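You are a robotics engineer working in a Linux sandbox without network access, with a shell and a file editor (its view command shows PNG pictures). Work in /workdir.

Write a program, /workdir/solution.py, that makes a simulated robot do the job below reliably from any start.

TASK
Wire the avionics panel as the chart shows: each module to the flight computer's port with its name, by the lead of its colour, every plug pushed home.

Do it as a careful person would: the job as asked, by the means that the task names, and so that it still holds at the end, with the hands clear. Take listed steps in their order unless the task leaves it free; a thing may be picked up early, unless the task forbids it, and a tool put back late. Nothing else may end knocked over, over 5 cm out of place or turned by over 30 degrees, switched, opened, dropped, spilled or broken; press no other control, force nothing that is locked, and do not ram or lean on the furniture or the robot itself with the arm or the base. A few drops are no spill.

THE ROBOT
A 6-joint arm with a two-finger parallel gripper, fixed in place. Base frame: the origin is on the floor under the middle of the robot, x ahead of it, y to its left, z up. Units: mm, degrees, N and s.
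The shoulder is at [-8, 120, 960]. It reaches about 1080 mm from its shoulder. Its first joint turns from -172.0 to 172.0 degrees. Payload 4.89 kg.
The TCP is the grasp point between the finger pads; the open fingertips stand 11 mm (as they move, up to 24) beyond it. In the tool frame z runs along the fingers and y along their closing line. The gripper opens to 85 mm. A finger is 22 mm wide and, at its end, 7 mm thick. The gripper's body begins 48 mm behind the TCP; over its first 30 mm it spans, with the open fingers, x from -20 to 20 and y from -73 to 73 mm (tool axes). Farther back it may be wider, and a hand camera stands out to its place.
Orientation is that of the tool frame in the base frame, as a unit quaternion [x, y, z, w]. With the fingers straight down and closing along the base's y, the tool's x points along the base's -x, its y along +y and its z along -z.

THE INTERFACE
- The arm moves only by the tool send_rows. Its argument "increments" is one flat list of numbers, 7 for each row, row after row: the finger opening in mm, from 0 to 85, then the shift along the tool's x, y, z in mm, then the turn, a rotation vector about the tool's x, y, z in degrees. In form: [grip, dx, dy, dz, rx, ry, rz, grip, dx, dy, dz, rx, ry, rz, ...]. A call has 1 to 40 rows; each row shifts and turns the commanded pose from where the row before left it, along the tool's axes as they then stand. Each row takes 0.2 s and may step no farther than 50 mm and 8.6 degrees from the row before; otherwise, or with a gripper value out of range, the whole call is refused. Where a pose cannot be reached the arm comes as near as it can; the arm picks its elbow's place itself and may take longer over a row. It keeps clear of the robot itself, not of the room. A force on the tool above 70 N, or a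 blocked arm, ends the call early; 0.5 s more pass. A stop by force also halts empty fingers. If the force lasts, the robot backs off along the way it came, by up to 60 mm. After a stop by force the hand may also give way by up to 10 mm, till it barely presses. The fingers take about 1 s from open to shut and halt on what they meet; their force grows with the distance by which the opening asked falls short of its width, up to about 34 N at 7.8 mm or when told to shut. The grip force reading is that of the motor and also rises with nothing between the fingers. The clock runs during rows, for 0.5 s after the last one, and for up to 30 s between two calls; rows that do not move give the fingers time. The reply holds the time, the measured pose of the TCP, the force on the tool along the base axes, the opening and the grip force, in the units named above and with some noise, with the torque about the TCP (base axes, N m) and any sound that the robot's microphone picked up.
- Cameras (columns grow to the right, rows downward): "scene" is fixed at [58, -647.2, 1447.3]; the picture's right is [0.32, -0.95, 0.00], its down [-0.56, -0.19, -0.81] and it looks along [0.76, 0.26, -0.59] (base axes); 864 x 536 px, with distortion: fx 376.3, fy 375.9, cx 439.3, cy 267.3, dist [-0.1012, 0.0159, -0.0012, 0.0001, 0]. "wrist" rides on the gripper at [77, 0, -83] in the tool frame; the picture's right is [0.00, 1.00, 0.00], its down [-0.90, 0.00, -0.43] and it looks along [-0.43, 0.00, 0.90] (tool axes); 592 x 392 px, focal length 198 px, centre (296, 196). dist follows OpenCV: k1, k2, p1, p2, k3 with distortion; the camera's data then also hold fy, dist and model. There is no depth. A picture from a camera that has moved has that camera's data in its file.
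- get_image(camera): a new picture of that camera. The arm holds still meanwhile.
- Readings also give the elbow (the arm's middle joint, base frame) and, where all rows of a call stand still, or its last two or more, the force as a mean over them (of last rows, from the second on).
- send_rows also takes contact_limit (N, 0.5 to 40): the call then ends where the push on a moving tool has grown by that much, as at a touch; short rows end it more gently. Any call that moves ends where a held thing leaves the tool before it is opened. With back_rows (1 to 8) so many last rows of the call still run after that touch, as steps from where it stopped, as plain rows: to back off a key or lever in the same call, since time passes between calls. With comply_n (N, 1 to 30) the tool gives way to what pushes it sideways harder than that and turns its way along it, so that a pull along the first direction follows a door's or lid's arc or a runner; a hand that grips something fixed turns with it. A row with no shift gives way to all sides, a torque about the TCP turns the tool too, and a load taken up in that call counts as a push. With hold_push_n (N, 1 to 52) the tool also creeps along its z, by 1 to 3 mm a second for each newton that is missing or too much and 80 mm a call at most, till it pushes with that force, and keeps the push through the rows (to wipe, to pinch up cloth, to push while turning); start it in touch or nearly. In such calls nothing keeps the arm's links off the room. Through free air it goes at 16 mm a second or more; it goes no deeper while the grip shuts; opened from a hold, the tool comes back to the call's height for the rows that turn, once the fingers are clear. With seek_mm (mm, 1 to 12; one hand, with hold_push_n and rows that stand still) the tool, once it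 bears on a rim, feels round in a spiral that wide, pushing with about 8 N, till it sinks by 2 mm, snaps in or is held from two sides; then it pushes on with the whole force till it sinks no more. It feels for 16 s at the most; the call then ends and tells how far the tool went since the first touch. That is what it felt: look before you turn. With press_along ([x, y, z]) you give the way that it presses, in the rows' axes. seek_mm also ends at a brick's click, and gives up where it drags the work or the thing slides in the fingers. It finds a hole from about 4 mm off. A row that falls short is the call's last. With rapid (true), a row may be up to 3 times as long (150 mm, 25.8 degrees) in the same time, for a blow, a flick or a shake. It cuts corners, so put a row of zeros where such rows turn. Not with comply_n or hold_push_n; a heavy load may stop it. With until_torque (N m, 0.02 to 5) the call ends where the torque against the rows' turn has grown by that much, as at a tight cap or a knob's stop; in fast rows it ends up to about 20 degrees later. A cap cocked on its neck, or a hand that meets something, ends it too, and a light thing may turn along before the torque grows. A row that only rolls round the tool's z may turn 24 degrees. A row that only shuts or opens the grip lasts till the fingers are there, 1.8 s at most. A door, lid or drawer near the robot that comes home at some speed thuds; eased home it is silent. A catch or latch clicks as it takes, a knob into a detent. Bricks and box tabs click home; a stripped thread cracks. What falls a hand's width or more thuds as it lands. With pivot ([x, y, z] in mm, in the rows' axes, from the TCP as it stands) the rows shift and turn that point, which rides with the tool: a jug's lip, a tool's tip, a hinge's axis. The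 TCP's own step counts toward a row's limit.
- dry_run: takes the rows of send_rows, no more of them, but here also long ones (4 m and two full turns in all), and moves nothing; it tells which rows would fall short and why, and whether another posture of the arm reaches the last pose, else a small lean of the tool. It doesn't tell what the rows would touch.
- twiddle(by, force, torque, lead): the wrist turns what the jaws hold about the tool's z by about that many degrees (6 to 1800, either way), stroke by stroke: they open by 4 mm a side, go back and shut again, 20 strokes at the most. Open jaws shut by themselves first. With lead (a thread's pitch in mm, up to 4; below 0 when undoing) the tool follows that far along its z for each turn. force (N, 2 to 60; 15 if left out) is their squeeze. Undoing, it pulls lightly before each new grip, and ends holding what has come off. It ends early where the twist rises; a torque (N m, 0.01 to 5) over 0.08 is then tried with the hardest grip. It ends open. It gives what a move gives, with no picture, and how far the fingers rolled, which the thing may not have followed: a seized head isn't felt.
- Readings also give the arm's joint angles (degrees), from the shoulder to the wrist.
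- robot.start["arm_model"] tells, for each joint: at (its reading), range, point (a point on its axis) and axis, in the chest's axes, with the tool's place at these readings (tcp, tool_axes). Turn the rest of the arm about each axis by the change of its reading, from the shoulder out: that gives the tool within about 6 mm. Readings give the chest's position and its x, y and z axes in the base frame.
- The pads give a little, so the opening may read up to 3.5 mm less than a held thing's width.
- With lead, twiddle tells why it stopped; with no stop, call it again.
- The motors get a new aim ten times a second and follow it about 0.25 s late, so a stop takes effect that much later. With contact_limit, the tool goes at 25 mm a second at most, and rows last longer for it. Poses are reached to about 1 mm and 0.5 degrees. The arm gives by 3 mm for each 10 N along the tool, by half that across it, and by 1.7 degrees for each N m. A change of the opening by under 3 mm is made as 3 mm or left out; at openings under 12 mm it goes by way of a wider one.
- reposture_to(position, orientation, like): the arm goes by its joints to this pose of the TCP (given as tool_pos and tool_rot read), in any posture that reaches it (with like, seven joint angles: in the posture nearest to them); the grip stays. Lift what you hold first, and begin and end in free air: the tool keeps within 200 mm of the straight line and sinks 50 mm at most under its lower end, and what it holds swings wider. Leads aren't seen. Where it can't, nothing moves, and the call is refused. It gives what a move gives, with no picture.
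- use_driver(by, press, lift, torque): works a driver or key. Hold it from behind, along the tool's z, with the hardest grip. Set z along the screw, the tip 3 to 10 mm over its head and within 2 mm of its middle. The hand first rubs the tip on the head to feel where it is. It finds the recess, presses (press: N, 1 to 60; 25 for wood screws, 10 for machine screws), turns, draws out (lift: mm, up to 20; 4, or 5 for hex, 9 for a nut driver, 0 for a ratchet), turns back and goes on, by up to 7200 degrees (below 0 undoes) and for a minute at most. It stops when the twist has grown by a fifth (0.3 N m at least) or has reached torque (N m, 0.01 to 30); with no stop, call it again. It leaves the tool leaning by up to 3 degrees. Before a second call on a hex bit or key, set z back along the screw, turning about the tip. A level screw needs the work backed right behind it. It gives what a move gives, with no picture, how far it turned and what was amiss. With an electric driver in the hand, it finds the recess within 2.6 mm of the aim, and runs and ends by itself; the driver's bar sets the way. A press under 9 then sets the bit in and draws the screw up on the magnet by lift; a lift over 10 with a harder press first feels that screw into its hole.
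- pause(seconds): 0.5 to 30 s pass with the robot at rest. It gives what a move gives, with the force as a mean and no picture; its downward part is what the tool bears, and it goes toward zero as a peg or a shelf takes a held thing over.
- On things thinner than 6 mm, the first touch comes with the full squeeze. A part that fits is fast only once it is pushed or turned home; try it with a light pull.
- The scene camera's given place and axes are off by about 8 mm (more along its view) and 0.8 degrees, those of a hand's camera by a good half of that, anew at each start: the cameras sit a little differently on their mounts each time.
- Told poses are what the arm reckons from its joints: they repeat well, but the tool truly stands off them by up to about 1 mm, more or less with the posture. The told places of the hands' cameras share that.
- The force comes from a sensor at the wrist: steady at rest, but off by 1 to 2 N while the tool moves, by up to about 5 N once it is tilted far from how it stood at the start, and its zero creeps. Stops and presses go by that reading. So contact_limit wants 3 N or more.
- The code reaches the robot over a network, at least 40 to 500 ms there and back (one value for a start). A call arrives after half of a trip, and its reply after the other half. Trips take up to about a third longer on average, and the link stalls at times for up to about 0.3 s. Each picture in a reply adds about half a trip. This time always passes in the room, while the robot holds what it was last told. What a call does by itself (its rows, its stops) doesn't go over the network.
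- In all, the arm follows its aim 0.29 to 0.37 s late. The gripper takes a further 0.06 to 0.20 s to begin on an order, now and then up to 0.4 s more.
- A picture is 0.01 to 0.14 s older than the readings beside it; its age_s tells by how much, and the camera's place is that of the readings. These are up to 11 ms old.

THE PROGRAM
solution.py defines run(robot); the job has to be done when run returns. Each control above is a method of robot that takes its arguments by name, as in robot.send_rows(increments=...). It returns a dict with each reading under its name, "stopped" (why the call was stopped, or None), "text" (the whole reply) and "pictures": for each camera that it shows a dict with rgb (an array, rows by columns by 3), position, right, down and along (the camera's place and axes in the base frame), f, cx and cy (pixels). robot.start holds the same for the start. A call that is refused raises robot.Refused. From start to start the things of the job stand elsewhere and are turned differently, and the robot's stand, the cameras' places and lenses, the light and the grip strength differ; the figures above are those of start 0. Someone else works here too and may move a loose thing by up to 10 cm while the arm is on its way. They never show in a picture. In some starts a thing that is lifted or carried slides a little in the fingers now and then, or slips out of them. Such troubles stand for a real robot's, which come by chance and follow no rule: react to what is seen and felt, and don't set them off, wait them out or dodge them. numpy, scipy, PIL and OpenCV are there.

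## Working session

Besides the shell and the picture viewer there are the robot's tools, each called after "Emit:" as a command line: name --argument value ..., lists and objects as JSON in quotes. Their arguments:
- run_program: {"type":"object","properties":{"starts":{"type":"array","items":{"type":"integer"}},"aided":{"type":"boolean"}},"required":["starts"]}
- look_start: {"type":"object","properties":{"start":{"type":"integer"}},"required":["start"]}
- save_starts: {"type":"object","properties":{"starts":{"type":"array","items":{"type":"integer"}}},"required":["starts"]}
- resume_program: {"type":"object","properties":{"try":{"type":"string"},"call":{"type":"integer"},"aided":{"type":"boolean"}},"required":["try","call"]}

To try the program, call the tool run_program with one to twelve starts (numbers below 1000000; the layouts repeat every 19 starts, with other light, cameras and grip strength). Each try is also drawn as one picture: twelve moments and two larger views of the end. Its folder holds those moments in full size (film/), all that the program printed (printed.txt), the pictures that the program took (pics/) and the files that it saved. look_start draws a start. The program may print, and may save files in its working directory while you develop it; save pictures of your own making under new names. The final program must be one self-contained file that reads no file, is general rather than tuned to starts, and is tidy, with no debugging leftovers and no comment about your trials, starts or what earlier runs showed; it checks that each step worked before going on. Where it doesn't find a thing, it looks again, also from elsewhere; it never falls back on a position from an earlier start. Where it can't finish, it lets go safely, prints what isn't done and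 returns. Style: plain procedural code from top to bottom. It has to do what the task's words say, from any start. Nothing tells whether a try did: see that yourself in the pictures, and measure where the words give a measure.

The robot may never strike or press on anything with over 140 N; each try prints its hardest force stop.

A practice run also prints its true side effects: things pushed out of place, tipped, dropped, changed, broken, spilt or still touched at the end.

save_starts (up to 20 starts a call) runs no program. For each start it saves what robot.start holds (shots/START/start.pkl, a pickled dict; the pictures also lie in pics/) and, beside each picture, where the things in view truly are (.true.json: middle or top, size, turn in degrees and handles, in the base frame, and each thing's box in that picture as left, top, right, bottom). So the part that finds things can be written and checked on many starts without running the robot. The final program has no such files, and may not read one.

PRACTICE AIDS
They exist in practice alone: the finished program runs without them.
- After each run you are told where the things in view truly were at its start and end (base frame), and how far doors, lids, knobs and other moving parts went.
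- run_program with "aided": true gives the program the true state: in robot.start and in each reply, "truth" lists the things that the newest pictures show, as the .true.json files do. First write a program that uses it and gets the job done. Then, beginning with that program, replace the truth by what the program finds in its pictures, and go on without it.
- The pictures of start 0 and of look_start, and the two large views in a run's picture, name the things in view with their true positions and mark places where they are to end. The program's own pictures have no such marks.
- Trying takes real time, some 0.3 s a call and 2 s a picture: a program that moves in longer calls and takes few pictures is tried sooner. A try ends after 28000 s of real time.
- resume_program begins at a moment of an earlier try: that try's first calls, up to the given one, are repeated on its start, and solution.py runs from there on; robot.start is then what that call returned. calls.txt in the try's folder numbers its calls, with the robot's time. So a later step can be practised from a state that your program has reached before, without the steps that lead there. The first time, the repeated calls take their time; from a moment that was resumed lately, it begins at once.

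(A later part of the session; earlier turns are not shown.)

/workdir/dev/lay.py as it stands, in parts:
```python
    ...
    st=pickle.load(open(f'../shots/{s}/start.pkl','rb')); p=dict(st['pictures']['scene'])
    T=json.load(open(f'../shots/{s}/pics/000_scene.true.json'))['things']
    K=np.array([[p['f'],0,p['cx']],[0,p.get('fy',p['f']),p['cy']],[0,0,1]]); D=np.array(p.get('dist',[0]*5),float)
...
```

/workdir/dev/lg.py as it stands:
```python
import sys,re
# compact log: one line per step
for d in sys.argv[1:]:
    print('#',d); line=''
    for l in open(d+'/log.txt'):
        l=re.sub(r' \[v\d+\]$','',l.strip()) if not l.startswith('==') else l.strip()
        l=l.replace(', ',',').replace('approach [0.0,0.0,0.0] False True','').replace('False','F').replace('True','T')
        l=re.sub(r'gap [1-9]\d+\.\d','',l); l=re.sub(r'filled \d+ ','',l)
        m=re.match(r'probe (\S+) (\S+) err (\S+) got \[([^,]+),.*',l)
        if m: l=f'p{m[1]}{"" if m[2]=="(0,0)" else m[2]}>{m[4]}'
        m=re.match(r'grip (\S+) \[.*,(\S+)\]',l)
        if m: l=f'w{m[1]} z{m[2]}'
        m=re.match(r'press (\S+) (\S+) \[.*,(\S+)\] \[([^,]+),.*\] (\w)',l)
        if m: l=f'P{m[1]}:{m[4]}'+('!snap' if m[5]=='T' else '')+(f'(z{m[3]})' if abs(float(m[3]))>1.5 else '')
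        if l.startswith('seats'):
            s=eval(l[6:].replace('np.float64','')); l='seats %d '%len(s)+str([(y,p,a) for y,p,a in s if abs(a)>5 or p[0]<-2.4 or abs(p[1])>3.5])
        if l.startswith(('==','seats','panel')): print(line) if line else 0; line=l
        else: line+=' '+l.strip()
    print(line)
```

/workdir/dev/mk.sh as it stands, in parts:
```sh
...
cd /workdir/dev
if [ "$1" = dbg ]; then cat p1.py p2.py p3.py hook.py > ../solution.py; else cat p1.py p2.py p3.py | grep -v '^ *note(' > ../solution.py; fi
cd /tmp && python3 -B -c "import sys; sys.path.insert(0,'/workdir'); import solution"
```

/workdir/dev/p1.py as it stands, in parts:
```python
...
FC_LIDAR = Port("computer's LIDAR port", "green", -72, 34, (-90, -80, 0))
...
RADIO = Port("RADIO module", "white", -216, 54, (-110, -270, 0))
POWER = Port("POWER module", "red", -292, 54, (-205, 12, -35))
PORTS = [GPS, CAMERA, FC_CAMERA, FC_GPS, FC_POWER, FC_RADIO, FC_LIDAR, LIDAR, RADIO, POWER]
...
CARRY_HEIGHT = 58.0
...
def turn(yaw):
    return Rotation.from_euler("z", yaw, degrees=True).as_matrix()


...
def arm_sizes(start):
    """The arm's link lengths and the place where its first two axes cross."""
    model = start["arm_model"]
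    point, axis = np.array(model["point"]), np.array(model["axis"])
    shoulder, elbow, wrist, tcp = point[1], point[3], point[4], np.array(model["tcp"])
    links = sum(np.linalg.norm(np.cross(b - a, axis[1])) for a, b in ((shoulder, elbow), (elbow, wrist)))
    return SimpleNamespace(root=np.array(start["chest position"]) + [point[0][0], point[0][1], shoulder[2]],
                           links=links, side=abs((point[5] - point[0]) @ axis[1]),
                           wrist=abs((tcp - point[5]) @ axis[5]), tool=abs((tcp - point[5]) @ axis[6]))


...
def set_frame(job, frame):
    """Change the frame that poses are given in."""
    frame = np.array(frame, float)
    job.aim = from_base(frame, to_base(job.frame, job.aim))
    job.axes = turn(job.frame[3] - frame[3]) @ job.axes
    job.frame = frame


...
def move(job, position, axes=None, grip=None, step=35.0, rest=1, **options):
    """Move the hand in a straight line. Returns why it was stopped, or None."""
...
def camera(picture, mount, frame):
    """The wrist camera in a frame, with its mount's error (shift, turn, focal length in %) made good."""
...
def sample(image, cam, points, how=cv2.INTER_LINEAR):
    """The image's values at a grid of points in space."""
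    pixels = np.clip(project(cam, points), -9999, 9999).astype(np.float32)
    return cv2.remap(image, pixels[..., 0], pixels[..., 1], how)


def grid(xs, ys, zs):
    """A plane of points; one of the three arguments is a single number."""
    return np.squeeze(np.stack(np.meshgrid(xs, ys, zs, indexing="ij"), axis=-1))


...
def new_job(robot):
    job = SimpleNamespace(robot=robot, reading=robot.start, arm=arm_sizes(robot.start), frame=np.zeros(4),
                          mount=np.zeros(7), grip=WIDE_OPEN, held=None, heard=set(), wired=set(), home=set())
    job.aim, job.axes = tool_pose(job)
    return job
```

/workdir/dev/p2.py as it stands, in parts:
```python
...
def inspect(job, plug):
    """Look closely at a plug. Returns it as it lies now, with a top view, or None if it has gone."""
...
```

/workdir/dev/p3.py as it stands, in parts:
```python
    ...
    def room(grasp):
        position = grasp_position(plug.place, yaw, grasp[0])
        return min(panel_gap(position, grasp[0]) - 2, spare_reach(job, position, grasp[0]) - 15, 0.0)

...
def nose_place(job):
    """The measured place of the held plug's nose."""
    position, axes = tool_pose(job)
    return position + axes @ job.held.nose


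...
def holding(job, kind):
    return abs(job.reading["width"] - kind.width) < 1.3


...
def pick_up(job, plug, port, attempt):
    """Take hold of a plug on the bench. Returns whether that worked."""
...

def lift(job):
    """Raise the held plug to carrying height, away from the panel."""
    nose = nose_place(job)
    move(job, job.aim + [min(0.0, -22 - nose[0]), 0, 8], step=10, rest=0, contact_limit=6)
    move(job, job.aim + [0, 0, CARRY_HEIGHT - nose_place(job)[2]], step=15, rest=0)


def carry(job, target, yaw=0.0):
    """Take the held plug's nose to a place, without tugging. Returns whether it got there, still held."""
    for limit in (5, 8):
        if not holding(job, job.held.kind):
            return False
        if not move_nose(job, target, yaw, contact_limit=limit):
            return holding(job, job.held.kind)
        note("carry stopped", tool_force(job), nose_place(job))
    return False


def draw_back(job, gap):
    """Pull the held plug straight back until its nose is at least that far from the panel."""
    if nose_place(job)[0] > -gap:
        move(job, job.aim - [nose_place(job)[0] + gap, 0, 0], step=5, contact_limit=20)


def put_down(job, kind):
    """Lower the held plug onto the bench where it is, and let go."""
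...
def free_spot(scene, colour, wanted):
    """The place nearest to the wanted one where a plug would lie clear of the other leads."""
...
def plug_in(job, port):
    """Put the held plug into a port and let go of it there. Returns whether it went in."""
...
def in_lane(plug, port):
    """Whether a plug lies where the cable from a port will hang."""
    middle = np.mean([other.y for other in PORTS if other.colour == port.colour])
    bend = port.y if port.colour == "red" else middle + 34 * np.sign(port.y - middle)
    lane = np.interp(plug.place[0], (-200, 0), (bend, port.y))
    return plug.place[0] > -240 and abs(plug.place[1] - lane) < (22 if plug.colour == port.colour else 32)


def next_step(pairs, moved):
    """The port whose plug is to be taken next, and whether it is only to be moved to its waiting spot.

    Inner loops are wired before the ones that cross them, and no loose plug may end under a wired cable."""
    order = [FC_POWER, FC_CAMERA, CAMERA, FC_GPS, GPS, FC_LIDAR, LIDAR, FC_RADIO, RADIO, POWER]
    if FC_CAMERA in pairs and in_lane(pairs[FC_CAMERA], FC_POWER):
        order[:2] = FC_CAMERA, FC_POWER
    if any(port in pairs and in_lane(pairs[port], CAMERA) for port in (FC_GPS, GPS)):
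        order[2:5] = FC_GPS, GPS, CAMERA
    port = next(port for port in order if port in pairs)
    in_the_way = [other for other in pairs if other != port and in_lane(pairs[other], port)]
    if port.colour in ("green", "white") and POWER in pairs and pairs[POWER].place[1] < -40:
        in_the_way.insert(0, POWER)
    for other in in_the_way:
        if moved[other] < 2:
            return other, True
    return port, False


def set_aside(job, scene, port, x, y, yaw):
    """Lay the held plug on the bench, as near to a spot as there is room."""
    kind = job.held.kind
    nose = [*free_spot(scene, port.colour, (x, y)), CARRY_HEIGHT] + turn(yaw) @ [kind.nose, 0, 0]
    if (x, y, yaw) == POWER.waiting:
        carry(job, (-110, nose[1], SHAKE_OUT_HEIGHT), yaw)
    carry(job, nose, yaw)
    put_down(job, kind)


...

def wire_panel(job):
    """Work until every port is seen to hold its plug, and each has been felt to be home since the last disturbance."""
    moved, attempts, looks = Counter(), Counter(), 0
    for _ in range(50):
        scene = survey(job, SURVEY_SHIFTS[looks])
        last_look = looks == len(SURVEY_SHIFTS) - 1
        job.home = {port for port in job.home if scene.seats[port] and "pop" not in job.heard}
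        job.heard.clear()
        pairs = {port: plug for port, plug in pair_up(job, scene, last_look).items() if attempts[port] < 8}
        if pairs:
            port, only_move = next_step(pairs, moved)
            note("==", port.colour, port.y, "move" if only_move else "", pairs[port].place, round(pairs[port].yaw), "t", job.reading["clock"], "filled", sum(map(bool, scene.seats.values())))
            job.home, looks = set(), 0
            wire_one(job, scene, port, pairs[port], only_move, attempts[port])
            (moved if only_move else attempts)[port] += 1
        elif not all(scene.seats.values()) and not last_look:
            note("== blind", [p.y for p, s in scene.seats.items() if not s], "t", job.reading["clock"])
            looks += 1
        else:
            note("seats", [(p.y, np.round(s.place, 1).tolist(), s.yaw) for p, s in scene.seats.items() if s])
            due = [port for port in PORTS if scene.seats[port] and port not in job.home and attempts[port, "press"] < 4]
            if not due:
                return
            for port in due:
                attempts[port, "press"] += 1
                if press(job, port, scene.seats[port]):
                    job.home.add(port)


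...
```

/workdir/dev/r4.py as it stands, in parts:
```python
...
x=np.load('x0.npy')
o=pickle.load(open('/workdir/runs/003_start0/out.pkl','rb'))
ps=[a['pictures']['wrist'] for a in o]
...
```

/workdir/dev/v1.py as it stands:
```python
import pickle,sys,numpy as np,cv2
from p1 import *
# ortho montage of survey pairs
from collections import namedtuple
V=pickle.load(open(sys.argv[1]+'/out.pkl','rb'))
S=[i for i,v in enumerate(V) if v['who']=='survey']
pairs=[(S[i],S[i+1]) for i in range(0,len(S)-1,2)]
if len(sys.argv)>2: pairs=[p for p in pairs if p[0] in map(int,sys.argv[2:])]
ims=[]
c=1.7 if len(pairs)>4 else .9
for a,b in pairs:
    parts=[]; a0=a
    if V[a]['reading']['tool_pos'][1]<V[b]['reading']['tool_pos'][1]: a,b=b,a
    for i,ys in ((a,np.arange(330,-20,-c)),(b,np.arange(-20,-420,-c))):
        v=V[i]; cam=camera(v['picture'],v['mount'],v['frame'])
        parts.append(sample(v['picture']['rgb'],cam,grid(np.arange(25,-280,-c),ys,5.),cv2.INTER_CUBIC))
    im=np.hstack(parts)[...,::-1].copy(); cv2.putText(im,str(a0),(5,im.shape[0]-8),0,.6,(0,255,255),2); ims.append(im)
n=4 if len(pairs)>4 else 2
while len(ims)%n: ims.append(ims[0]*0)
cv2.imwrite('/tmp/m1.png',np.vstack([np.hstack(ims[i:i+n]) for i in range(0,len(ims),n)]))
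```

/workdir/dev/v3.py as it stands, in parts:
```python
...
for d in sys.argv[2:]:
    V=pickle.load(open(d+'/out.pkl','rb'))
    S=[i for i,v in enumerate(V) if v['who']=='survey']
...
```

View /tmp/m1.png

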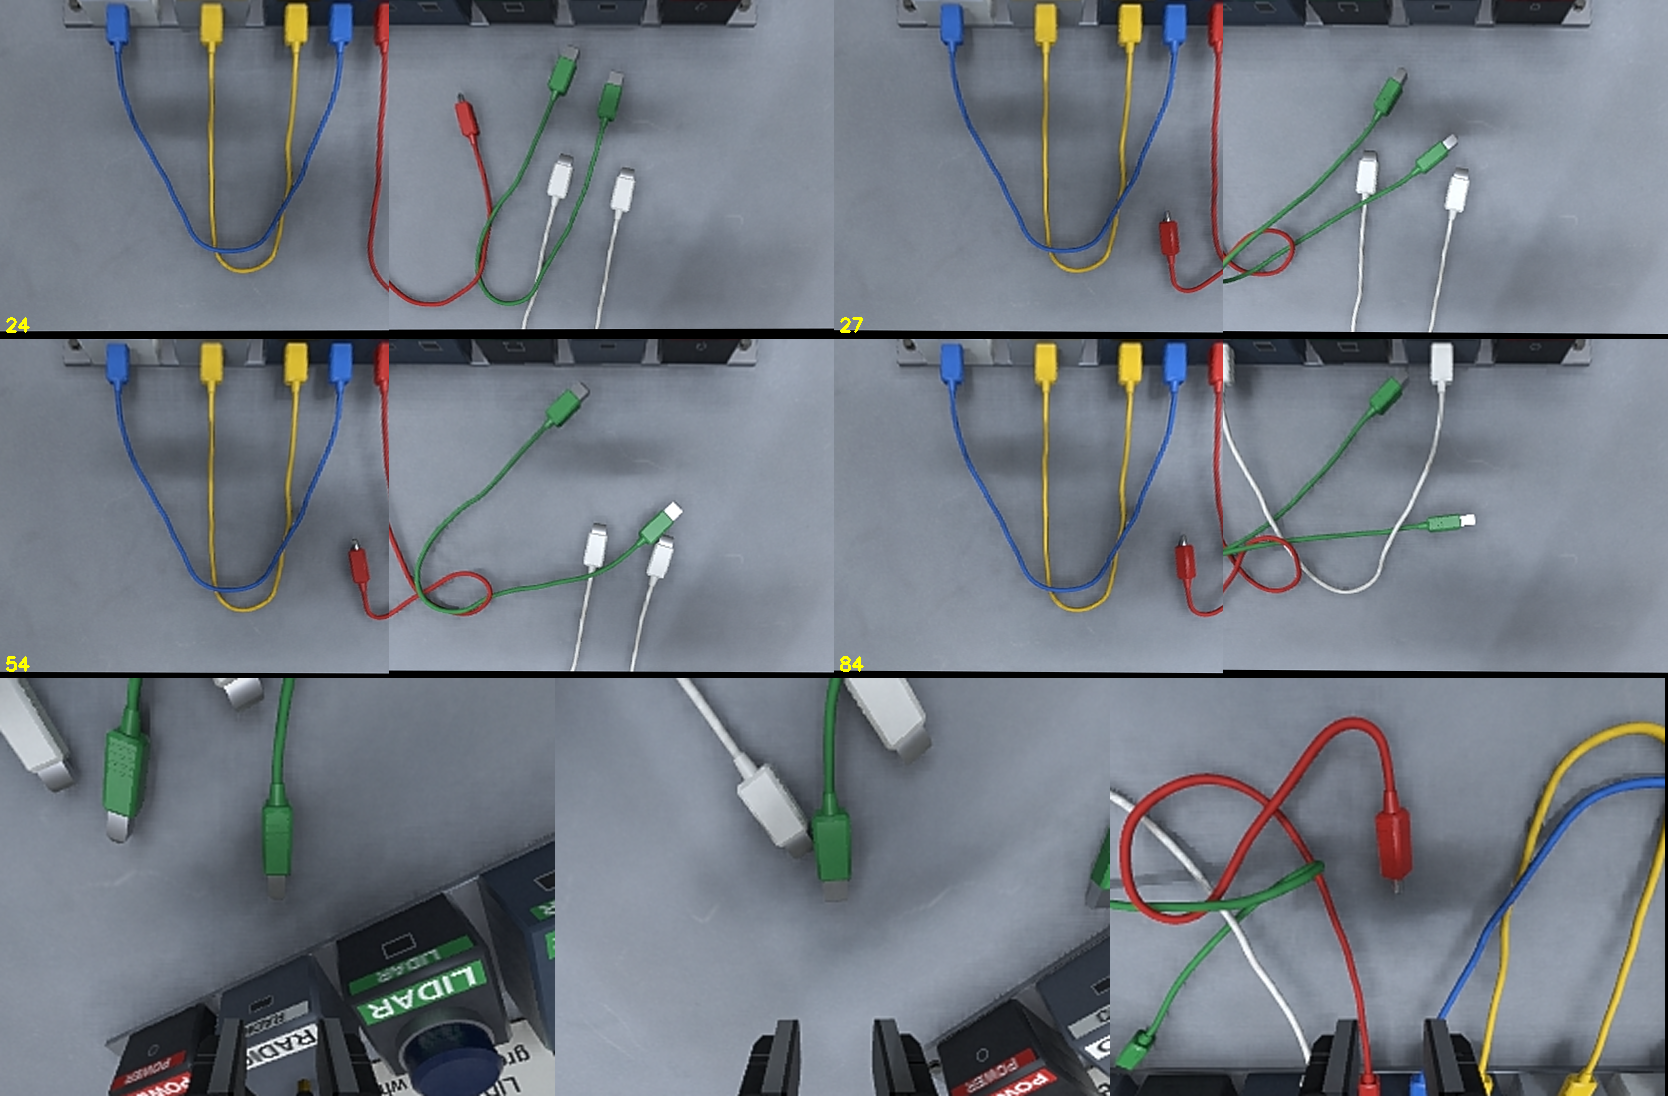

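Emit:
save_starts --starts '[1000,1001,1002,1003,1004,1005,1006,1007,1008,1009,1010,1011,1012,1013,1014,1015,1016,1017,1018,60]'

```text
shots/1000: start.pkl, pics/000_scene.true.json, pics/000_wrist.true.json
shots/1001: start.pkl, pics/000_scene.true.json, pics/000_wrist.true.json
shots/1002: start.pkl, pics/000_scene.true.json, pics/000_wrist.true.json
shots/1003: start.pkl, pics/000_scene.true.json, pics/000_wrist.true.json
shots/1004: start.pkl, pics/000_scene.true.json, pics/000_wrist.true.json
shots/1005: start.pkl, pics/000_scene.true.json, pics/000_wrist.true.json
shots/1006: start.pkl, pics/000_scene.true.json, pics/000_wrist.true.json
shots/1007: start.pkl, pics/000_scene.true.json, pics/000_wrist.true.json
shots/1008: start.pkl, pics/000_scene.true.json, pics/000_wrist.true.json
shots/1009: start.pkl, pics/000_scene.true.json, pics/000_wrist.true.json
shots/1010: start.pkl, pics/000_scene.true.json, pics/000_wrist.true.json
shots/1011: start.pkl, pics/000_scene.true.json, pics/000_wrist.true.json
shots/1012: start.pkl, pics/000_scene.true.json, pics/000_wrist.true.json
shots/1013: start.pkl, pics/000_scene.true.json, pics/000_wrist.true.json
shots/1014: start.pkl, pics/000_scene.true.json, pics/000_wrist.true.json
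shots/1015: start.pkl, pics/000_scene.true.json, pics/000_wrist.true.json
shots/1016: start.pkl, pics/000_scene.true.json, pics/000_wrist.true.json
shots/1017: start.pkl, pics/000_scene.true.json, pics/000_wrist.true.json
shots/1018: start.pkl, pics/000_scene.true.json, pics/000_wrist.true.json
shots/60: start.pkl, pics/000_scene.true.json, pics/000_wrist.true.json
```

```bash
cd /workdir/dev; cat > ex.py <<'E'
import pickle,glob,sys,numpy as np,cv2
R=[]
for d in glob.glob('../shots/*'):
    s=int(d.split('/')[-1]); st=pickle.load(open(d+'/start.pkl','rb'))
    w=st['pictures']['wrist']['rgb']; sc=st['pictures']['scene']['rgb']
    R.append((np.percentile(w[:200].mean(2),60),s,w,sc))
R.sort(key=lambda r:r[0])
print([(s,int(b)) for b,s,_,_ in R])
ims=[]
for b,s,w,sc in R[:6]+R[-18:]:
    im=cv2.resize(w[...,::-1],None,fx=.5,fy=.5,interpolation=cv2.INTER_AREA); cv2.putText(im,f'{s} L{s%19}',(5,190),0,.5,(0,255,255),1); ims.append(im)
cv2.imwrite('/tmp/m1.png',np.vstack([np.hstack(ims[i:i+6]) for i in range(0,24,6)]))
E
python3 ex.py
```

```text
[(135, 94), (1009, 95), (124, 104), (130, 105), (128, 107), (10, 107), (131, 108), (134, 110), (121, 110), (138, 112), (1002, 112), (3, 114), (17, 117), (6, 119), (9, 119), (0, 120), (11, 120), (1004, 121), (1018, 121), (13, 121), (4, 122), (7, 122), (1010, 122), (1006, 123), (120, 123), (1001, 124), (8, 124), (1000, 124), (127, 124), (1014, 126), (137, 126), (119, 127), (5, 128), (129, 128), (1005, 130), (132, 130), (126, 131), (136, 131), (1011, 131), (123, 131), (1013, 132), (15, 132), (1016, 134), (125, 134), (18, 134), (1, 139), (14, 139), (12, 142), (1015, 145), (16, 145), (2, 147), (1012, 147), (1017, 152), (122, 159), (1007, 162), (133, 164), (1003, 165), (1008, 180), (60, 231)]
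```

View /tmp/m1.png

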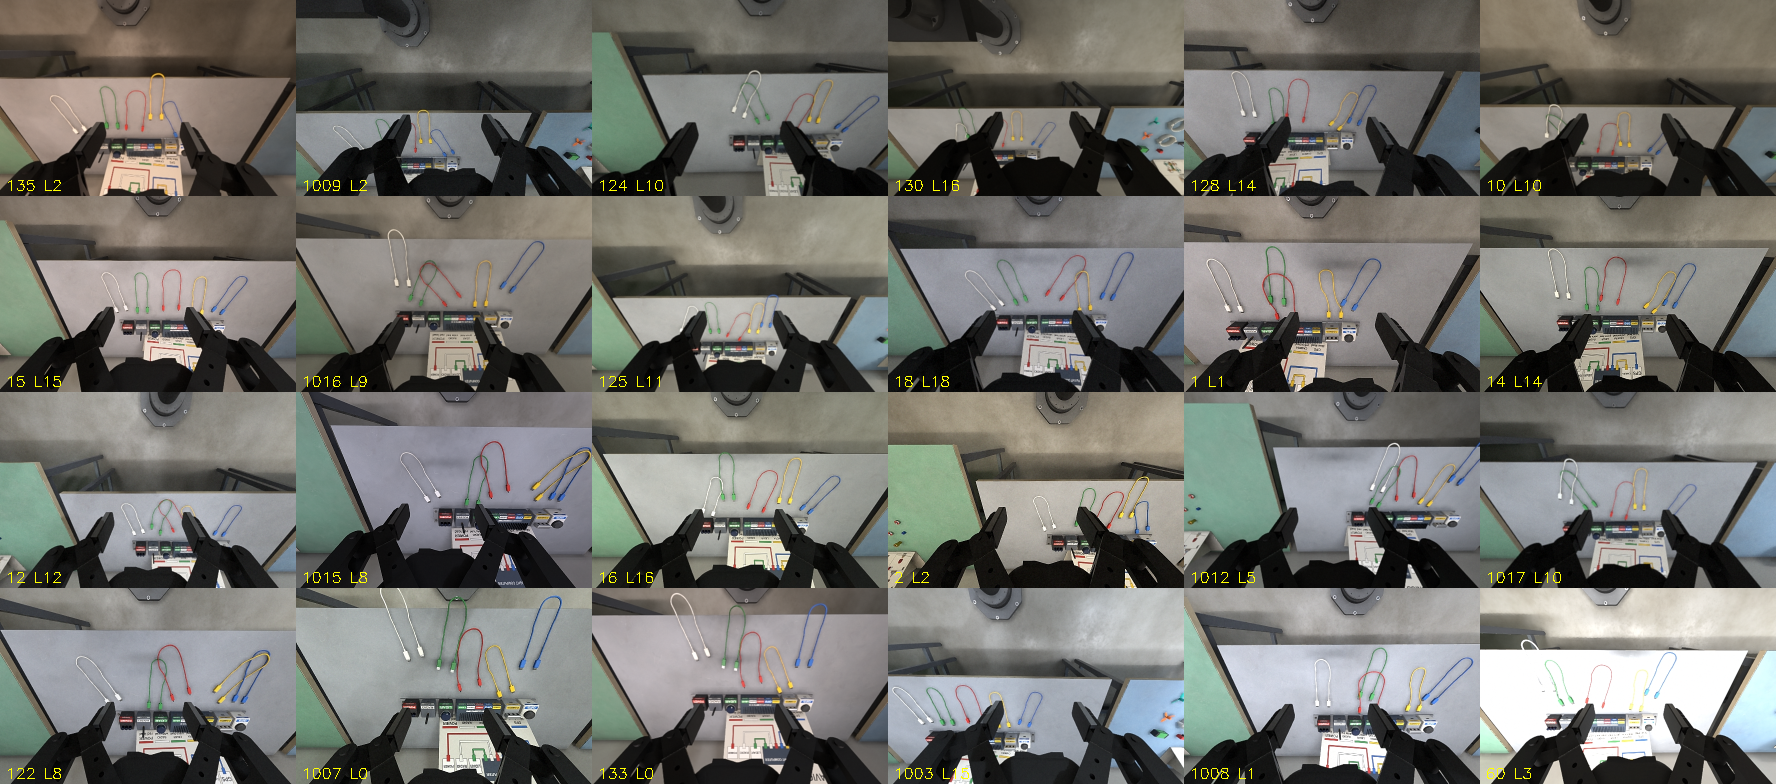

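Emit:
save_starts --starts '[2001,2002,2003,2004,2005,2006,2007,2008,2009,2010,2011,2012,2013,2014,2015,2016,2017,2018,2019,2020]'

```text
shots/2001: start.pkl, pics/000_scene.true.json, pics/000_wrist.true.json
shots/2002: start.pkl, pics/000_scene.true.json, pics/000_wrist.true.json
shots/2003: start.pkl, pics/000_scene.true.json, pics/000_wrist.true.json
shots/2004: start.pkl, pics/000_scene.true.json, pics/000_wrist.true.json
shots/2005: start.pkl, pics/000_scene.true.json, pics/000_wrist.true.json
shots/2006: start.pkl, pics/000_scene.true.json, pics/000_wrist.true.json
shots/2007: start.pkl, pics/000_scene.true.json, pics/000_wrist.true.json
shots/2008: start.pkl, pics/000_scene.true.json, pics/000_wrist.true.json
shots/2009: start.pkl, pics/000_scene.true.json, pics/000_wrist.true.json
shots/2010: start.pkl, pics/000_scene.true.json, pics/000_wrist.true.json
shots/2011: start.pkl, pics/000_scene.true.json, pics/000_wrist.true.json
shots/2012: start.pkl, pics/000_scene.true.json, pics/000_wrist.true.json
shots/2013: start.pkl, pics/000_scene.true.json, pics/000_wrist.true.json
shots/2014: start.pkl, pics/000_scene.true.json, pics/000_wrist.true.json
shots/2015: start.pkl, pics/000_scene.true.json, pics/000_wrist.true.json
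shots/2016: start.pkl, pics/000_scene.true.json, pics/000_wrist.true.json
shots/2017: start.pkl, pics/000_scene.true.json, pics/000_wrist.true.json
shots/2018: start.pkl, pics/000_scene.true.json, pics/000_wrist.true.json
shots/2019: start.pkl, pics/000_scene.true.json, pics/000_wrist.true.json
shots/2020: start.pkl, pics/000_scene.true.json, pics/000_wrist.true.json
```

Emit:
save_starts --starts '[3001,3002,3003,3004,3005,3006,3007,3008,3009,3010,3011,3012,3013,3014,3015,3016,3017,3018,3019,3020]'

```text
shots/3001: start.pkl, pics/000_scene.true.json, pics/000_wrist.true.json
shots/3002: start.pkl, pics/000_scene.true.json, pics/000_wrist.true.json
shots/3003: start.pkl, pics/000_scene.true.json, pics/000_wrist.true.json
shots/3004: start.pkl, pics/000_scene.true.json, pics/000_wrist.true.json
shots/3005: start.pkl, pics/000_scene.true.json, pics/000_wrist.true.json
shots/3006: start.pkl, pics/000_scene.true.json, pics/000_wrist.true.json
shots/3007: start.pkl, pics/000_scene.true.json, pics/000_wrist.true.json
shots/3008: start.pkl, pics/000_scene.true.json, pics/000_wrist.true.json
shots/3009: start.pkl, pics/000_scene.true.json, pics/000_wrist.true.json
shots/3010: start.pkl, pics/000_scene.true.json, pics/000_wrist.true.json
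shots/3011: start.pkl, pics/000_scene.true.json, pics/000_wrist.true.json
shots/3012: start.pkl, pics/000_scene.true.json, pics/000_wrist.true.json
shots/3013: start.pkl, pics/000_scene.true.json, pics/000_wrist.true.json
shots/3014: start.pkl, pics/000_scene.true.json, pics/000_wrist.true.json
shots/3015: start.pkl, pics/000_scene.true.json, pics/000_wrist.true.json
shots/3016: start.pkl, pics/000_scene.true.json, pics/000_wrist.true.json
shots/3017: start.pkl, pics/000_scene.true.json, pics/000_wrist.true.json
shots/3018: start.pkl, pics/000_scene.true.json, pics/000_wrist.true.json
shots/3019: start.pkl, pics/000_scene.true.json, pics/000_wrist.true.json
shots/3020: start.pkl, pics/000_scene.true.json, pics/000_wrist.true.json
```

Emit:
save_starts --starts '[401,402,403,404,405,406,407,408,409,410,411,412,413,414,415,416,417,418,419,420]'

```text
shots/401: start.pkl, pics/000_scene.true.json, pics/000_wrist.true.json
shots/402: start.pkl, pics/000_scene.true.json, pics/000_wrist.true.json
shots/403: start.pkl, pics/000_scene.true.json, pics/000_wrist.true.json
shots/404: start.pkl, pics/000_scene.true.json, pics/000_wrist.true.json
shots/405: start.pkl, pics/000_scene.true.json, pics/000_wrist.true.json
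shots/406: start.pkl, pics/000_scene.true.json, pics/000_wrist.true.json
shots/407: start.pkl, pics/000_scene.true.json, pics/000_wrist.true.json
shots/408: start.pkl, pics/000_scene.true.json, pics/000_wrist.true.json
shots/409: start.pkl, pics/000_scene.true.json, pics/000_wrist.true.json
shots/410: start.pkl, pics/000_scene.true.json, pics/000_wrist.true.json
shots/411: start.pkl, pics/000_scene.true.json, pics/000_wrist.true.json
shots/412: start.pkl, pics/000_scene.true.json, pics/000_wrist.true.json
shots/413: start.pkl, pics/000_scene.true.json, pics/000_wrist.true.json
shots/414: start.pkl, pics/000_scene.true.json, pics/000_wrist.true.json
shots/415: start.pkl, pics/000_scene.true.json, pics/000_wrist.true.json
shots/416: start.pkl, pics/000_scene.true.json, pics/000_wrist.true.json
shots/417: start.pkl, pics/000_scene.true.json, pics/000_wrist.true.json
shots/418: start.pkl, pics/000_scene.true.json, pics/000_wrist.true.json
shots/419: start.pkl, pics/000_scene.true.json, pics/000_wrist.true.json
shots/420: start.pkl, pics/000_scene.true.json, pics/000_wrist.true.json
```

```bash
cd /workdir/dev; cat > ex.py <<'E'
import pickle,glob,sys,json,numpy as np,cv2
from p1 import *
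R=[]
for d in glob.glob('../shots/*'):
    s=int(d.split('/')[-1]); st=pickle.load(open(d+'/start.pkl','rb'))
    p=st['pictures']['wrist']; w=p['rgb']
    T=[t['centre'] for t in json.load(open(d+'/pics/000_scene.true.json'))['things'] if 'plug' in t['name']]
    c=np.mean(T,0); cam=camera(p,np.zeros(7),np.zeros(4))
    v=sample(w,cam,grid(c[0]+np.arange(-180,0,4.),c[1]+np.arange(-300,300,4.),740.)).reshape(-1,3).astype(float)
    v=v[v.mean(1)>np.percentile(v.mean(1),50)]; b=np.median(v,0)
    R.append((b.mean(),s,w,b))
R.sort(key=lambda r:r[0])
print(len(R),[(s,int(b)) for b,s,_,_ in R[:8]+R[-14:]], np.percentile([r[0] for r in R],[10,50,90]))
cast=sorted(R,key=lambda r:-np.ptp(r[3])/r[0])[:6]; print([(r[1],r[3].tolist()) for r in cast])
ims=[]
for b,s,w,sc in R[:6]+R[-6:]+cast:
    im=cv2.resize(w[...,::-1],None,fx=.5,fy=.5,interpolation=cv2.INTER_AREA); cv2.putText(im,f'{s} L{s%19}',(5,190),0,.5,(0,255,255),1); ims.append(im)
cv2.imwrite('/tmp/m1.png',np.vstack([np.hstack(ims[i:i+6]) for i in range(0,18,6)]))
E
python3 ex.py
```

```text
119 [(134, 124), (1006, 133), (2018, 133), (119, 137), (1002, 138), (2014, 139), (3005, 139), (401, 139), (12, 181), (2012, 183), (15, 185), (125, 186), (411, 187), (127, 188), (16, 190), (2002, 191), (1003, 192), (2008, 194), (420, 194), (2017, 194), (406, 195), (2016, 206)] [nan nan nan]
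[(2010, [168.0, 187.0, 205.0]), (1000, [165.0, 153.0, 141.0]), (13, [151.0, 162.0, 172.0]), (119, [129.0, 138.0, 144.0]), (11, [139.0, 148.0, 154.0]), (2009, [152.0, 156.0, 168.0])]
numpy/_core/fromnumeric.py:3860: RuntimeWarning: Mean of empty slice.
  return _methods._mean(a, axis=axis, dtype=dtype,
numpy/_core/_methods.py:136: RuntimeWarning: invalid value encountered in divide
  ret = um.true_divide(
```

View /tmp/m1.png

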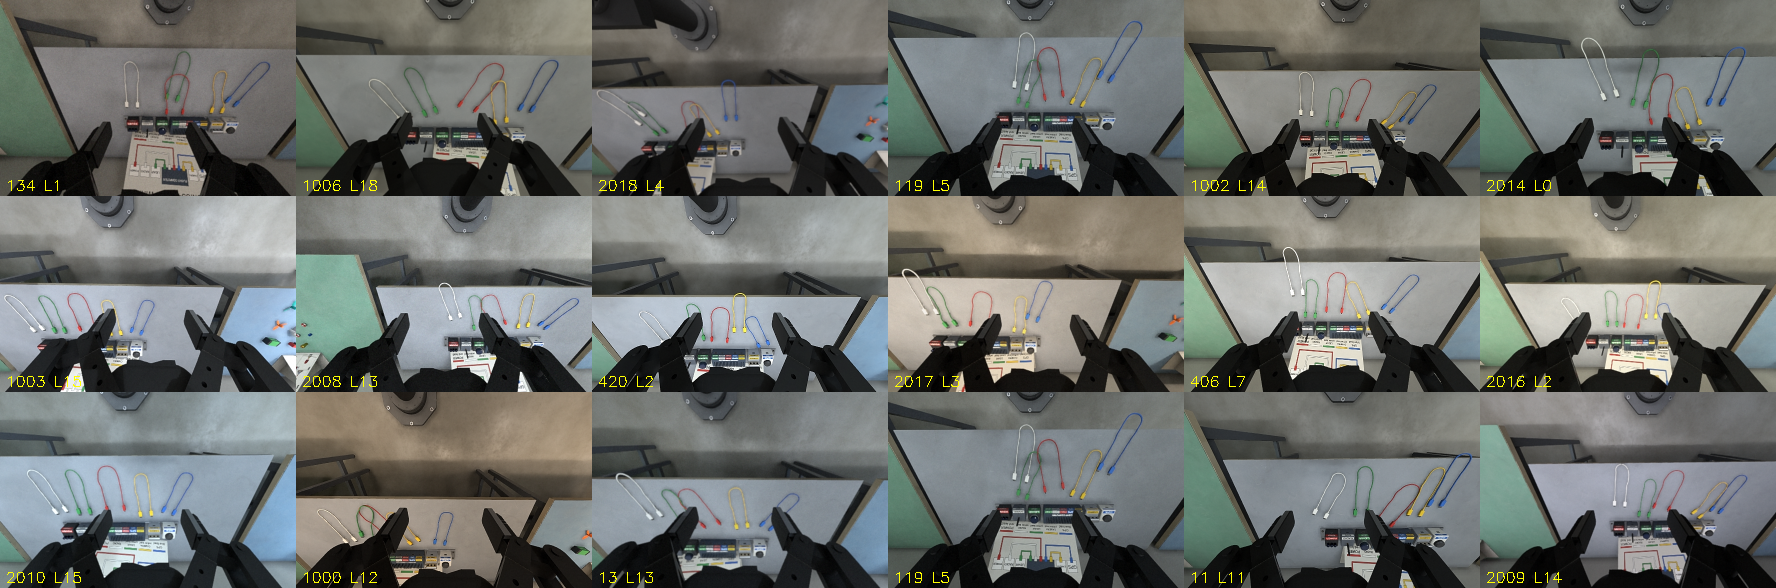

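```bash
cd /workdir/dev; python3 - <<'E'
import pickle,glob,numpy as np,cv2
R=[]
for d in glob.glob('../shots/*'):
    s=int(d.split('/')[-1]); st=pickle.load(open(d+'/start.pkl','rb'))
    w=st['pictures']['scene']['rgb']; R.append((w.mean(),s,w,st['pictures']['wrist']['rgb'].mean()))
R.sort(key=lambda r:r[0]); print([(s,int(b)) for b,s,_,_ in R[:5]+R[-6:]])
W=sorted(R,key=lambda r:r[3]); print([(s,int(b)) for _,s,_,b in W[:5]+W[-6:]])
ims=[]
for b,s,w,_ in R[:2]+R[-3:]+[r for r in R if r[1]==60]:
    im=cv2.resize(w[...,::-1],(432,268),interpolation=cv2.INTER_AREA); cv2.putText(im,f'{s}',(5,250),0,.6,(0,255,255),2); ims.append(im)
cv2.imwrite('/tmp/m1.png',np.vstack([np.hstack(ims[i:i+3]) for i in (0,3)]))
print({k:v for k,v in pickle.load(open('../shots/60/start.pkl','rb'))['pictures']['wrist'].items() if k!='rgb'})
E
```

```text
[(10, 79), (2018, 81), (129, 81), (17, 84), (1009, 86), (122, 123), (3009, 124), (1003, 124), (2017, 125), (416, 131), (415, 133)]
[(3010, 71), (1009, 77), (130, 79), (401, 79), (410, 79), (1007, 127), (3019, 131), (2010, 131), (1003, 131), (1008, 144), (60, 183)]
{'position': array([ 500.6,  192.9, 1173.3]), 'right': array([-6.0e-04,  1.0e+00, -1.7e-03]), 'down': array([0.9019, 0.0013, 0.4319]), 'along': array([ 0.4319, -0.0013, -0.9019]), 'f': 198.5, 'cx': 296.0, 'cy': 196.0, 'age_s': 0.048}
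```

View /tmp/m1.png

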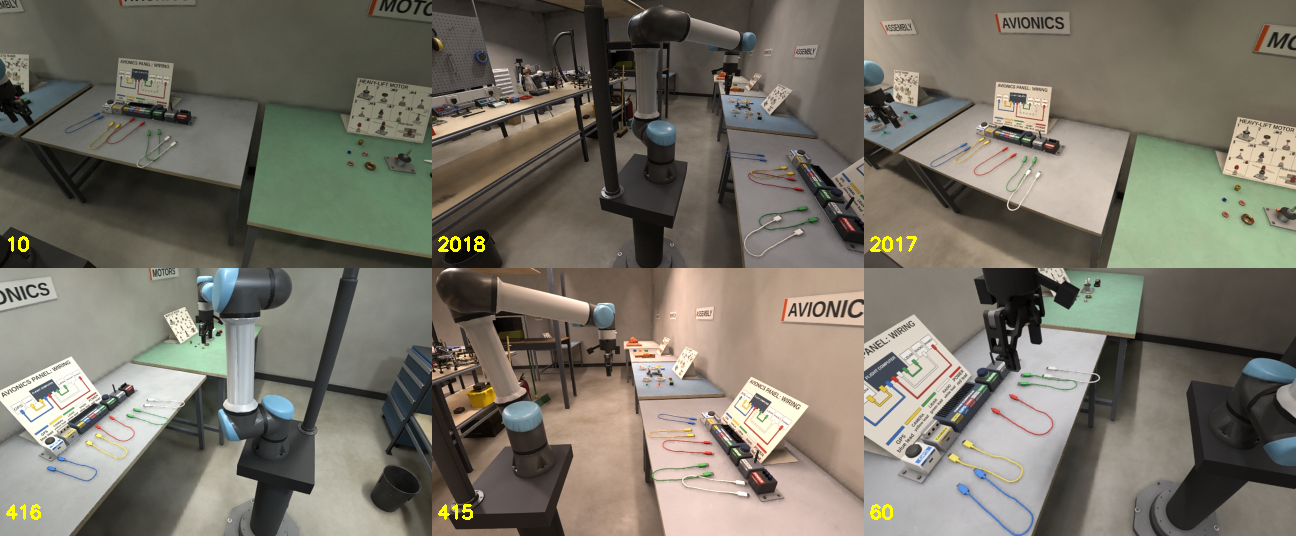

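```bash
cd /workdir/dev; awk '$2>290 && $2<303' ../runs/013_start62/calls.txt; cat > exp.py <<'E'

# ---- resume harness
class _Done(Exception): pass
def _run(robot):
    import pickle
    V = pickle.load(open(EXP_FROM + "/out.pkl", "rb"))
    robot.start["arm_model"] = pickle.load(open("/workdir/shots/0/start.pkl", "rb"))["arm_model"]
    job = new_job(robot)
    job.mount = V[-1]["mount"]; set_frame(job, V[-1]["frame"])
    global wire_one
    _w, n = wire_one, [0]
    def wire_one(*a):
        if n[0] >= EXP_STEPS: raise _Done
        n[0] += 1; _w(*a)
    try: wire_panel(job)
    except _Done: pass
E
cat > mkexp.sh <<'E'
#!/bin/sh
# mkexp.sh run_dir steps
cd /workdir/dev
python3 - "$1" "$2" <<'P'
import sys,pickle,numpy as np
V=pickle.load(open('/workdir/runs/'+sys.argv[1]+'/out.pkl','rb')); am=pickle.load(open('/workdir/shots/0/start.pkl','rb'))['arm_model']
e=open('exp.py').read()
e=e.replace('V = pickle.load(open(EXP_FROM + "/out.pkl", "rb"))','V = [dict(mount=np.array(%r), frame=np.array(%r))]'%(V[-1]['mount'].tolist(),V[-1]['frame'].tolist()))
e=e.replace('pickle.load(open("/workdir/shots/0/start.pkl", "rb"))["arm_model"]',repr({k:np.array(v).tolist() for k,v in am.items()})).replace('EXP_STEPS',sys.argv[2])
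open('../solution.py','w').write(''.join(open(f).read() for f in ('p1.py','p2.py','p3.py','hook.py'))+e)
P
E
python3 - <<'E'
s=open('/workdir/dev/p3.py').read()
a=s.index('def set_aside'); b=s.index('def wire_panel')
s=s[:a]+'''def set_aside(job, scene, port, x, y, yaw, height=CARRY_HEIGHT):
    """Lay the held plug on the bench, as near to a spot as there is room."""
    kind = job.held.kind
    lift(job, height)
    carry(job, [*free_spot(scene, port.colour, (x, y)), height] + turn(yaw) @ [kind.nose, 0, 0], yaw)
    put_down(job, kind)


def wire_one(job, scene, port, plug, only_move, attempt):
    """Take a plug into its port, or to a free spot if it is in the way or cannot go in as it is held."""
    plug = inspect(job, plug)
    if plug is None or not pick_up(job, plug, port, attempt):
        return
    if only_move and port == POWER:
        lift(job, 12)
        carry(job, (min(nose_place(job)[0], -60), -30, 12), -20)
        set_aside(job, scene, port, *port.waiting, height=30)
    elif only_move:
        set_aside(job, scene, port, *port.waiting)
    elif not job.held.square:
        set_aside(job, scene, port, plug.place[0] - 40, plug.place[1], 0)
    elif not (lift(job) and carry(job, (-35, port.y, CARRY_HEIGHT))):
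        put_down(job, job.held.kind)
    elif plug_in(job, port):
        job.wired.add(port)
    else:
        draw_back(job, 25)
        set_aside(job, scene, port, -90, port.y, 0)


'''+s[b:]
a=s.index('def lift(job'); b=s.index('def carry(job')
s=s[:a]+'''def lift(job, height=CARRY_HEIGHT):
    """Raise the held plug, away from the panel. Returns whether it is still held."""
    move(job, job.aim + [min(0.0, -22 - nose_place(job)[0]), 0, 5], step=10, rest=0, contact_limit=6)
    move(job, job.aim + [0, 0, height - nose_place(job)[2]], step=15, rest=0)
    return holding(job, job.held.kind)


'''+s[b:]
open('/workdir/dev/p3.py','w').write(s)
E
sed -i '/^SHAKE_OUT_HEIGHT/d' p1.py; sh mkexp.sh 013_start62 1
```

```text
140 290.5 s send_rows
141 292.1 s send_rows
142 293.4 s send_rows
143 294.8 s send_rows
144 296.9 s send_rows
145 297.2 s get_image
146 301.0 s send_rows
147 301.3 s get_image
```

Emit:
resume_program --try "013_start62" --call 144

```text
start 62: the program ran to its end; ended at 347 s after 26 calls; force stops 0; side effects: none; picture: runs/018_start62/film.png
truly, at the start (base frame, mm): blue lead middle [479.0, 400.0, 742.0]; blue plug middle [606.0, 390.0, 745.0], turned -107.0 degrees; blue plug middle [590.0, 336.0, 745.0], turned -107.0 degrees; yellow lead middle [606.0, 292.0, 743.0]; yellow plug middle [735.0, 288.0, 745.0], turned -107.0 degrees; yellow plug middle [719.0, 235.0, 745.0], turned -107.0 degrees; green lead middle [611.0, 30.0, 745.0]; green plug middle [743.0, 10.0, 746.0], turned -109.0 degrees; green plug middle [718.0, -31.0, 746.0], turned -104.0 degrees; white lead middle [518.0, 12.0, 743.0]; white plug middle [646.0, 13.0, 745.0], turned -105.0 degrees; white plug middle [634.0, -43.0, 745.0], turned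 -102.0 degrees; red lead middle [565.0, 114.0, 745.0]; red plug middle [680.0, 185.0, 746.0], turned -75.0 degrees; red plug middle [699.0, 100.0, 746.0], turned -78.0 degrees
truly, at the end (base frame, mm): blue lead middle [652.0, 313.0, 760.0]; blue plug middle [769.0, 405.0, 774.0], turned -90.0 degrees; blue plug middle [769.0, 224.0, 774.0], turned -90.0 degrees; yellow lead middle [646.0, 296.0, 757.0]; yellow plug middle [769.0, 329.0, 774.0], turned -90.0 degrees; yellow plug middle [769.0, 260.0, 774.0], turned -90.0 degrees; green lead middle [611.0, 63.0, 746.0]; green plug middle [733.0, 29.0, 746.0], turned -125.0 degrees; green plug middle [709.0, -30.0, 747.0], turned -115.0 degrees; white lead middle [518.0, 13.0, 743.0]; white plug middle [646.0, 15.0, 745.0], turned -108.0 degrees; white plug middle [634.0, -43.0, 745.0], turned -102.0 degrees; red lead middle [597.0, 172.0, 751.0]; red plug middle [770.0, 188.0, 774.0], turned -90.0 degrees; red plug middle [605.0, 215.0, 747.0], turned -87.0 degrees; wiring chart middle [999.0, 54.0, 873.0], turned -93.0 degrees
real 51 cpu 5
```

```bash
cd /workdir/dev; python3 lg.py ../runs/018_start62; python3 v1.py ../runs/018_start62; ls ../runs/018_start62/film
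```

```text
# ../runs/018_start62
== red -292 move [-81.0,-89.0] 20 t 302.4 [v2]  w13.2 z2.2
== green -72  [-51.0,-155.0] -30 t 346.9 [v5]
00_0s.png
01_21s.png
02_45s.png
03_66s.png
04_85s.png
05_112s.png
06_132s.png
07_167s.png
08_201s.png
09_237s.png
10_297s.png
11_347s.png
```

View /tmp/m1.png

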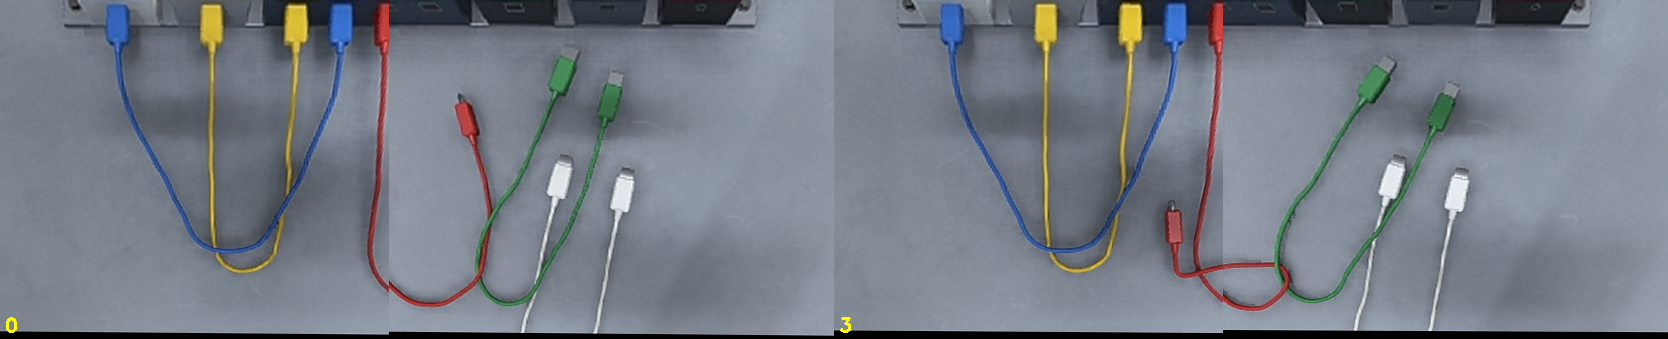

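```bash
cd /workdir/dev; mkdir -p bak2; cp p1.py p2.py p3.py bak2/; python3 - <<'E'
s=open('p3.py').read()
s=s.replace('''    if only_move and port == POWER:
        lift(job, 12)
        carry(job, (min(nose_place(job)[0], -60), -30, 12), -20)
        set_aside(job, scene, port, *port.waiting, height=30)
    elif only_move:
        set_aside(job, scene, port, *port.waiting)
''','''    if only_move:
        set_aside(job, scene, port, *port.waiting)
''')
s=s.replace('''    if port.colour in ("green", "white") and POWER in pairs and pairs[POWER].place[1] < -40:
''','''    if port == FC_LIDAR and POWER in pairs and pairs[POWER].place[1] > -92:
''')
s=s.replace('(22 if plug.colour == port.colour else 32)','(20 if plug.colour in (port.colour, "red") else 32)')
s=s.replace('yaw, height=CARRY_HEIGHT):\n    """Lay','yaw, height=30.0):\n    """Lay')
open('p3.py','w').write(s)
s=open('p1.py').read()
s=s.replace('(-205, 12, -35)','(-65, -106, 0)')
open('p1.py','w').write(s)
E
sh mkexp.sh 013_start62 9
```

```text
(no output)
```

Emit:
resume_program --try "013_start62" --call 144

```text
start 62: the program ran to its end; ended at 778 s after 233 calls; force stops 0; side effects: none; picture: runs/019_start62/film.png
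truly, at the start (base frame, mm): blue lead middle [479.0, 400.0, 742.0]; blue plug middle [606.0, 390.0, 745.0], turned -107.0 degrees; blue plug middle [590.0, 336.0, 745.0], turned -107.0 degrees; yellow lead middle [606.0, 292.0, 743.0]; yellow plug middle [735.0, 288.0, 745.0], turned -107.0 degrees; yellow plug middle [719.0, 235.0, 745.0], turned -107.0 degrees; green lead middle [611.0, 30.0, 745.0]; green plug middle [743.0, 10.0, 746.0], turned -109.0 degrees; green plug middle [718.0, -31.0, 746.0], turned -104.0 degrees; white lead middle [518.0, 12.0, 743.0]; white plug middle [646.0, 13.0, 745.0], turned -105.0 degrees; white plug middle [634.0, -43.0, 745.0], turned -102.0 degrees; red lead middle [565.0, 114.0, 745.0]; red plug middle [680.0, 185.0, 746.0], turned -75.0 degrees; red plug middle [699.0, 100.0, 746.0], turned -78.0 degrees
truly, at the end (base frame, mm): blue lead middle [652.0, 313.0, 760.0]; blue plug middle [769.0, 405.0, 774.0], turned -90.0 degrees; blue plug middle [769.0, 224.0, 774.0], turned -90.0 degrees; yellow lead middle [646.0, 296.0, 757.0]; yellow plug middle [769.0, 328.0, 774.0], turned -90.0 degrees; yellow plug middle [769.0, 260.0, 774.0], turned -90.0 degrees; green lead middle [647.0, 83.0, 755.0]; green plug middle [771.0, 116.0, 774.0], turned -90.0 degrees; green plug middle [771.0, 48.0, 774.0], turned -90.0 degrees; white lead middle [652.0, 61.0, 759.0]; white plug middle [769.0, 152.0, 774.0], turned -90.0 degrees; white plug middle [770.0, -28.0, 774.0], turned -90.0 degrees; red lead middle [665.0, 43.0, 761.0]; red plug middle [770.0, 188.0, 774.0], turned -90.0 degrees; red plug middle [770.0, -104.0, 774.0], turned -90.0 degrees; wiring chart middle [999.0, 54.0, 873.0], turned -93.0 degrees
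real 296 cpu 18
```

```bash
cd /workdir/dev; d=$(ls -d ../runs/* | tail -1); python3 lg.py $d; python3 v1.py $d
```

```text
# ../runs/019_start62
== red -292 move [-81.0,-89.0] 20 t 302.5 [v2]  w13.2 z2.2
== green -72  [-35.0,-179.0] -30 t 338.3 [v5] gap 4.0 w16.0 z2.2 p2.4>8.8 home 13.0 T
== green -140  [-67.0,-217.0] -20 t 394.3 [v8]  w16.0 z2.2 p1.9>8.8 home 13.1 T
== white -36  [-137.0,-173.0] -10 t 449.1 [v11]  w16.8 z1.8 p1.6>4.5 home 9.1 T
== white -216  [-143.0,-229.0] -50 t 505.6 [v14]  w17.2 z2.1 p0.5>5.0 home 9.3 T
== red -292  [-53.0,-111.0] -10 t 557.1 [v17]  w12.8 z2.2 p3.4>7.6 home 9.3 T
seats 10 [] P216:0.1 P140:0.1 P72:0.2 P36:0.2 P0:0.1 P-36:0.1 P-72:0.2 P-140:0.1 P-216:0.3 P-292:0.3
seats 10 []
```

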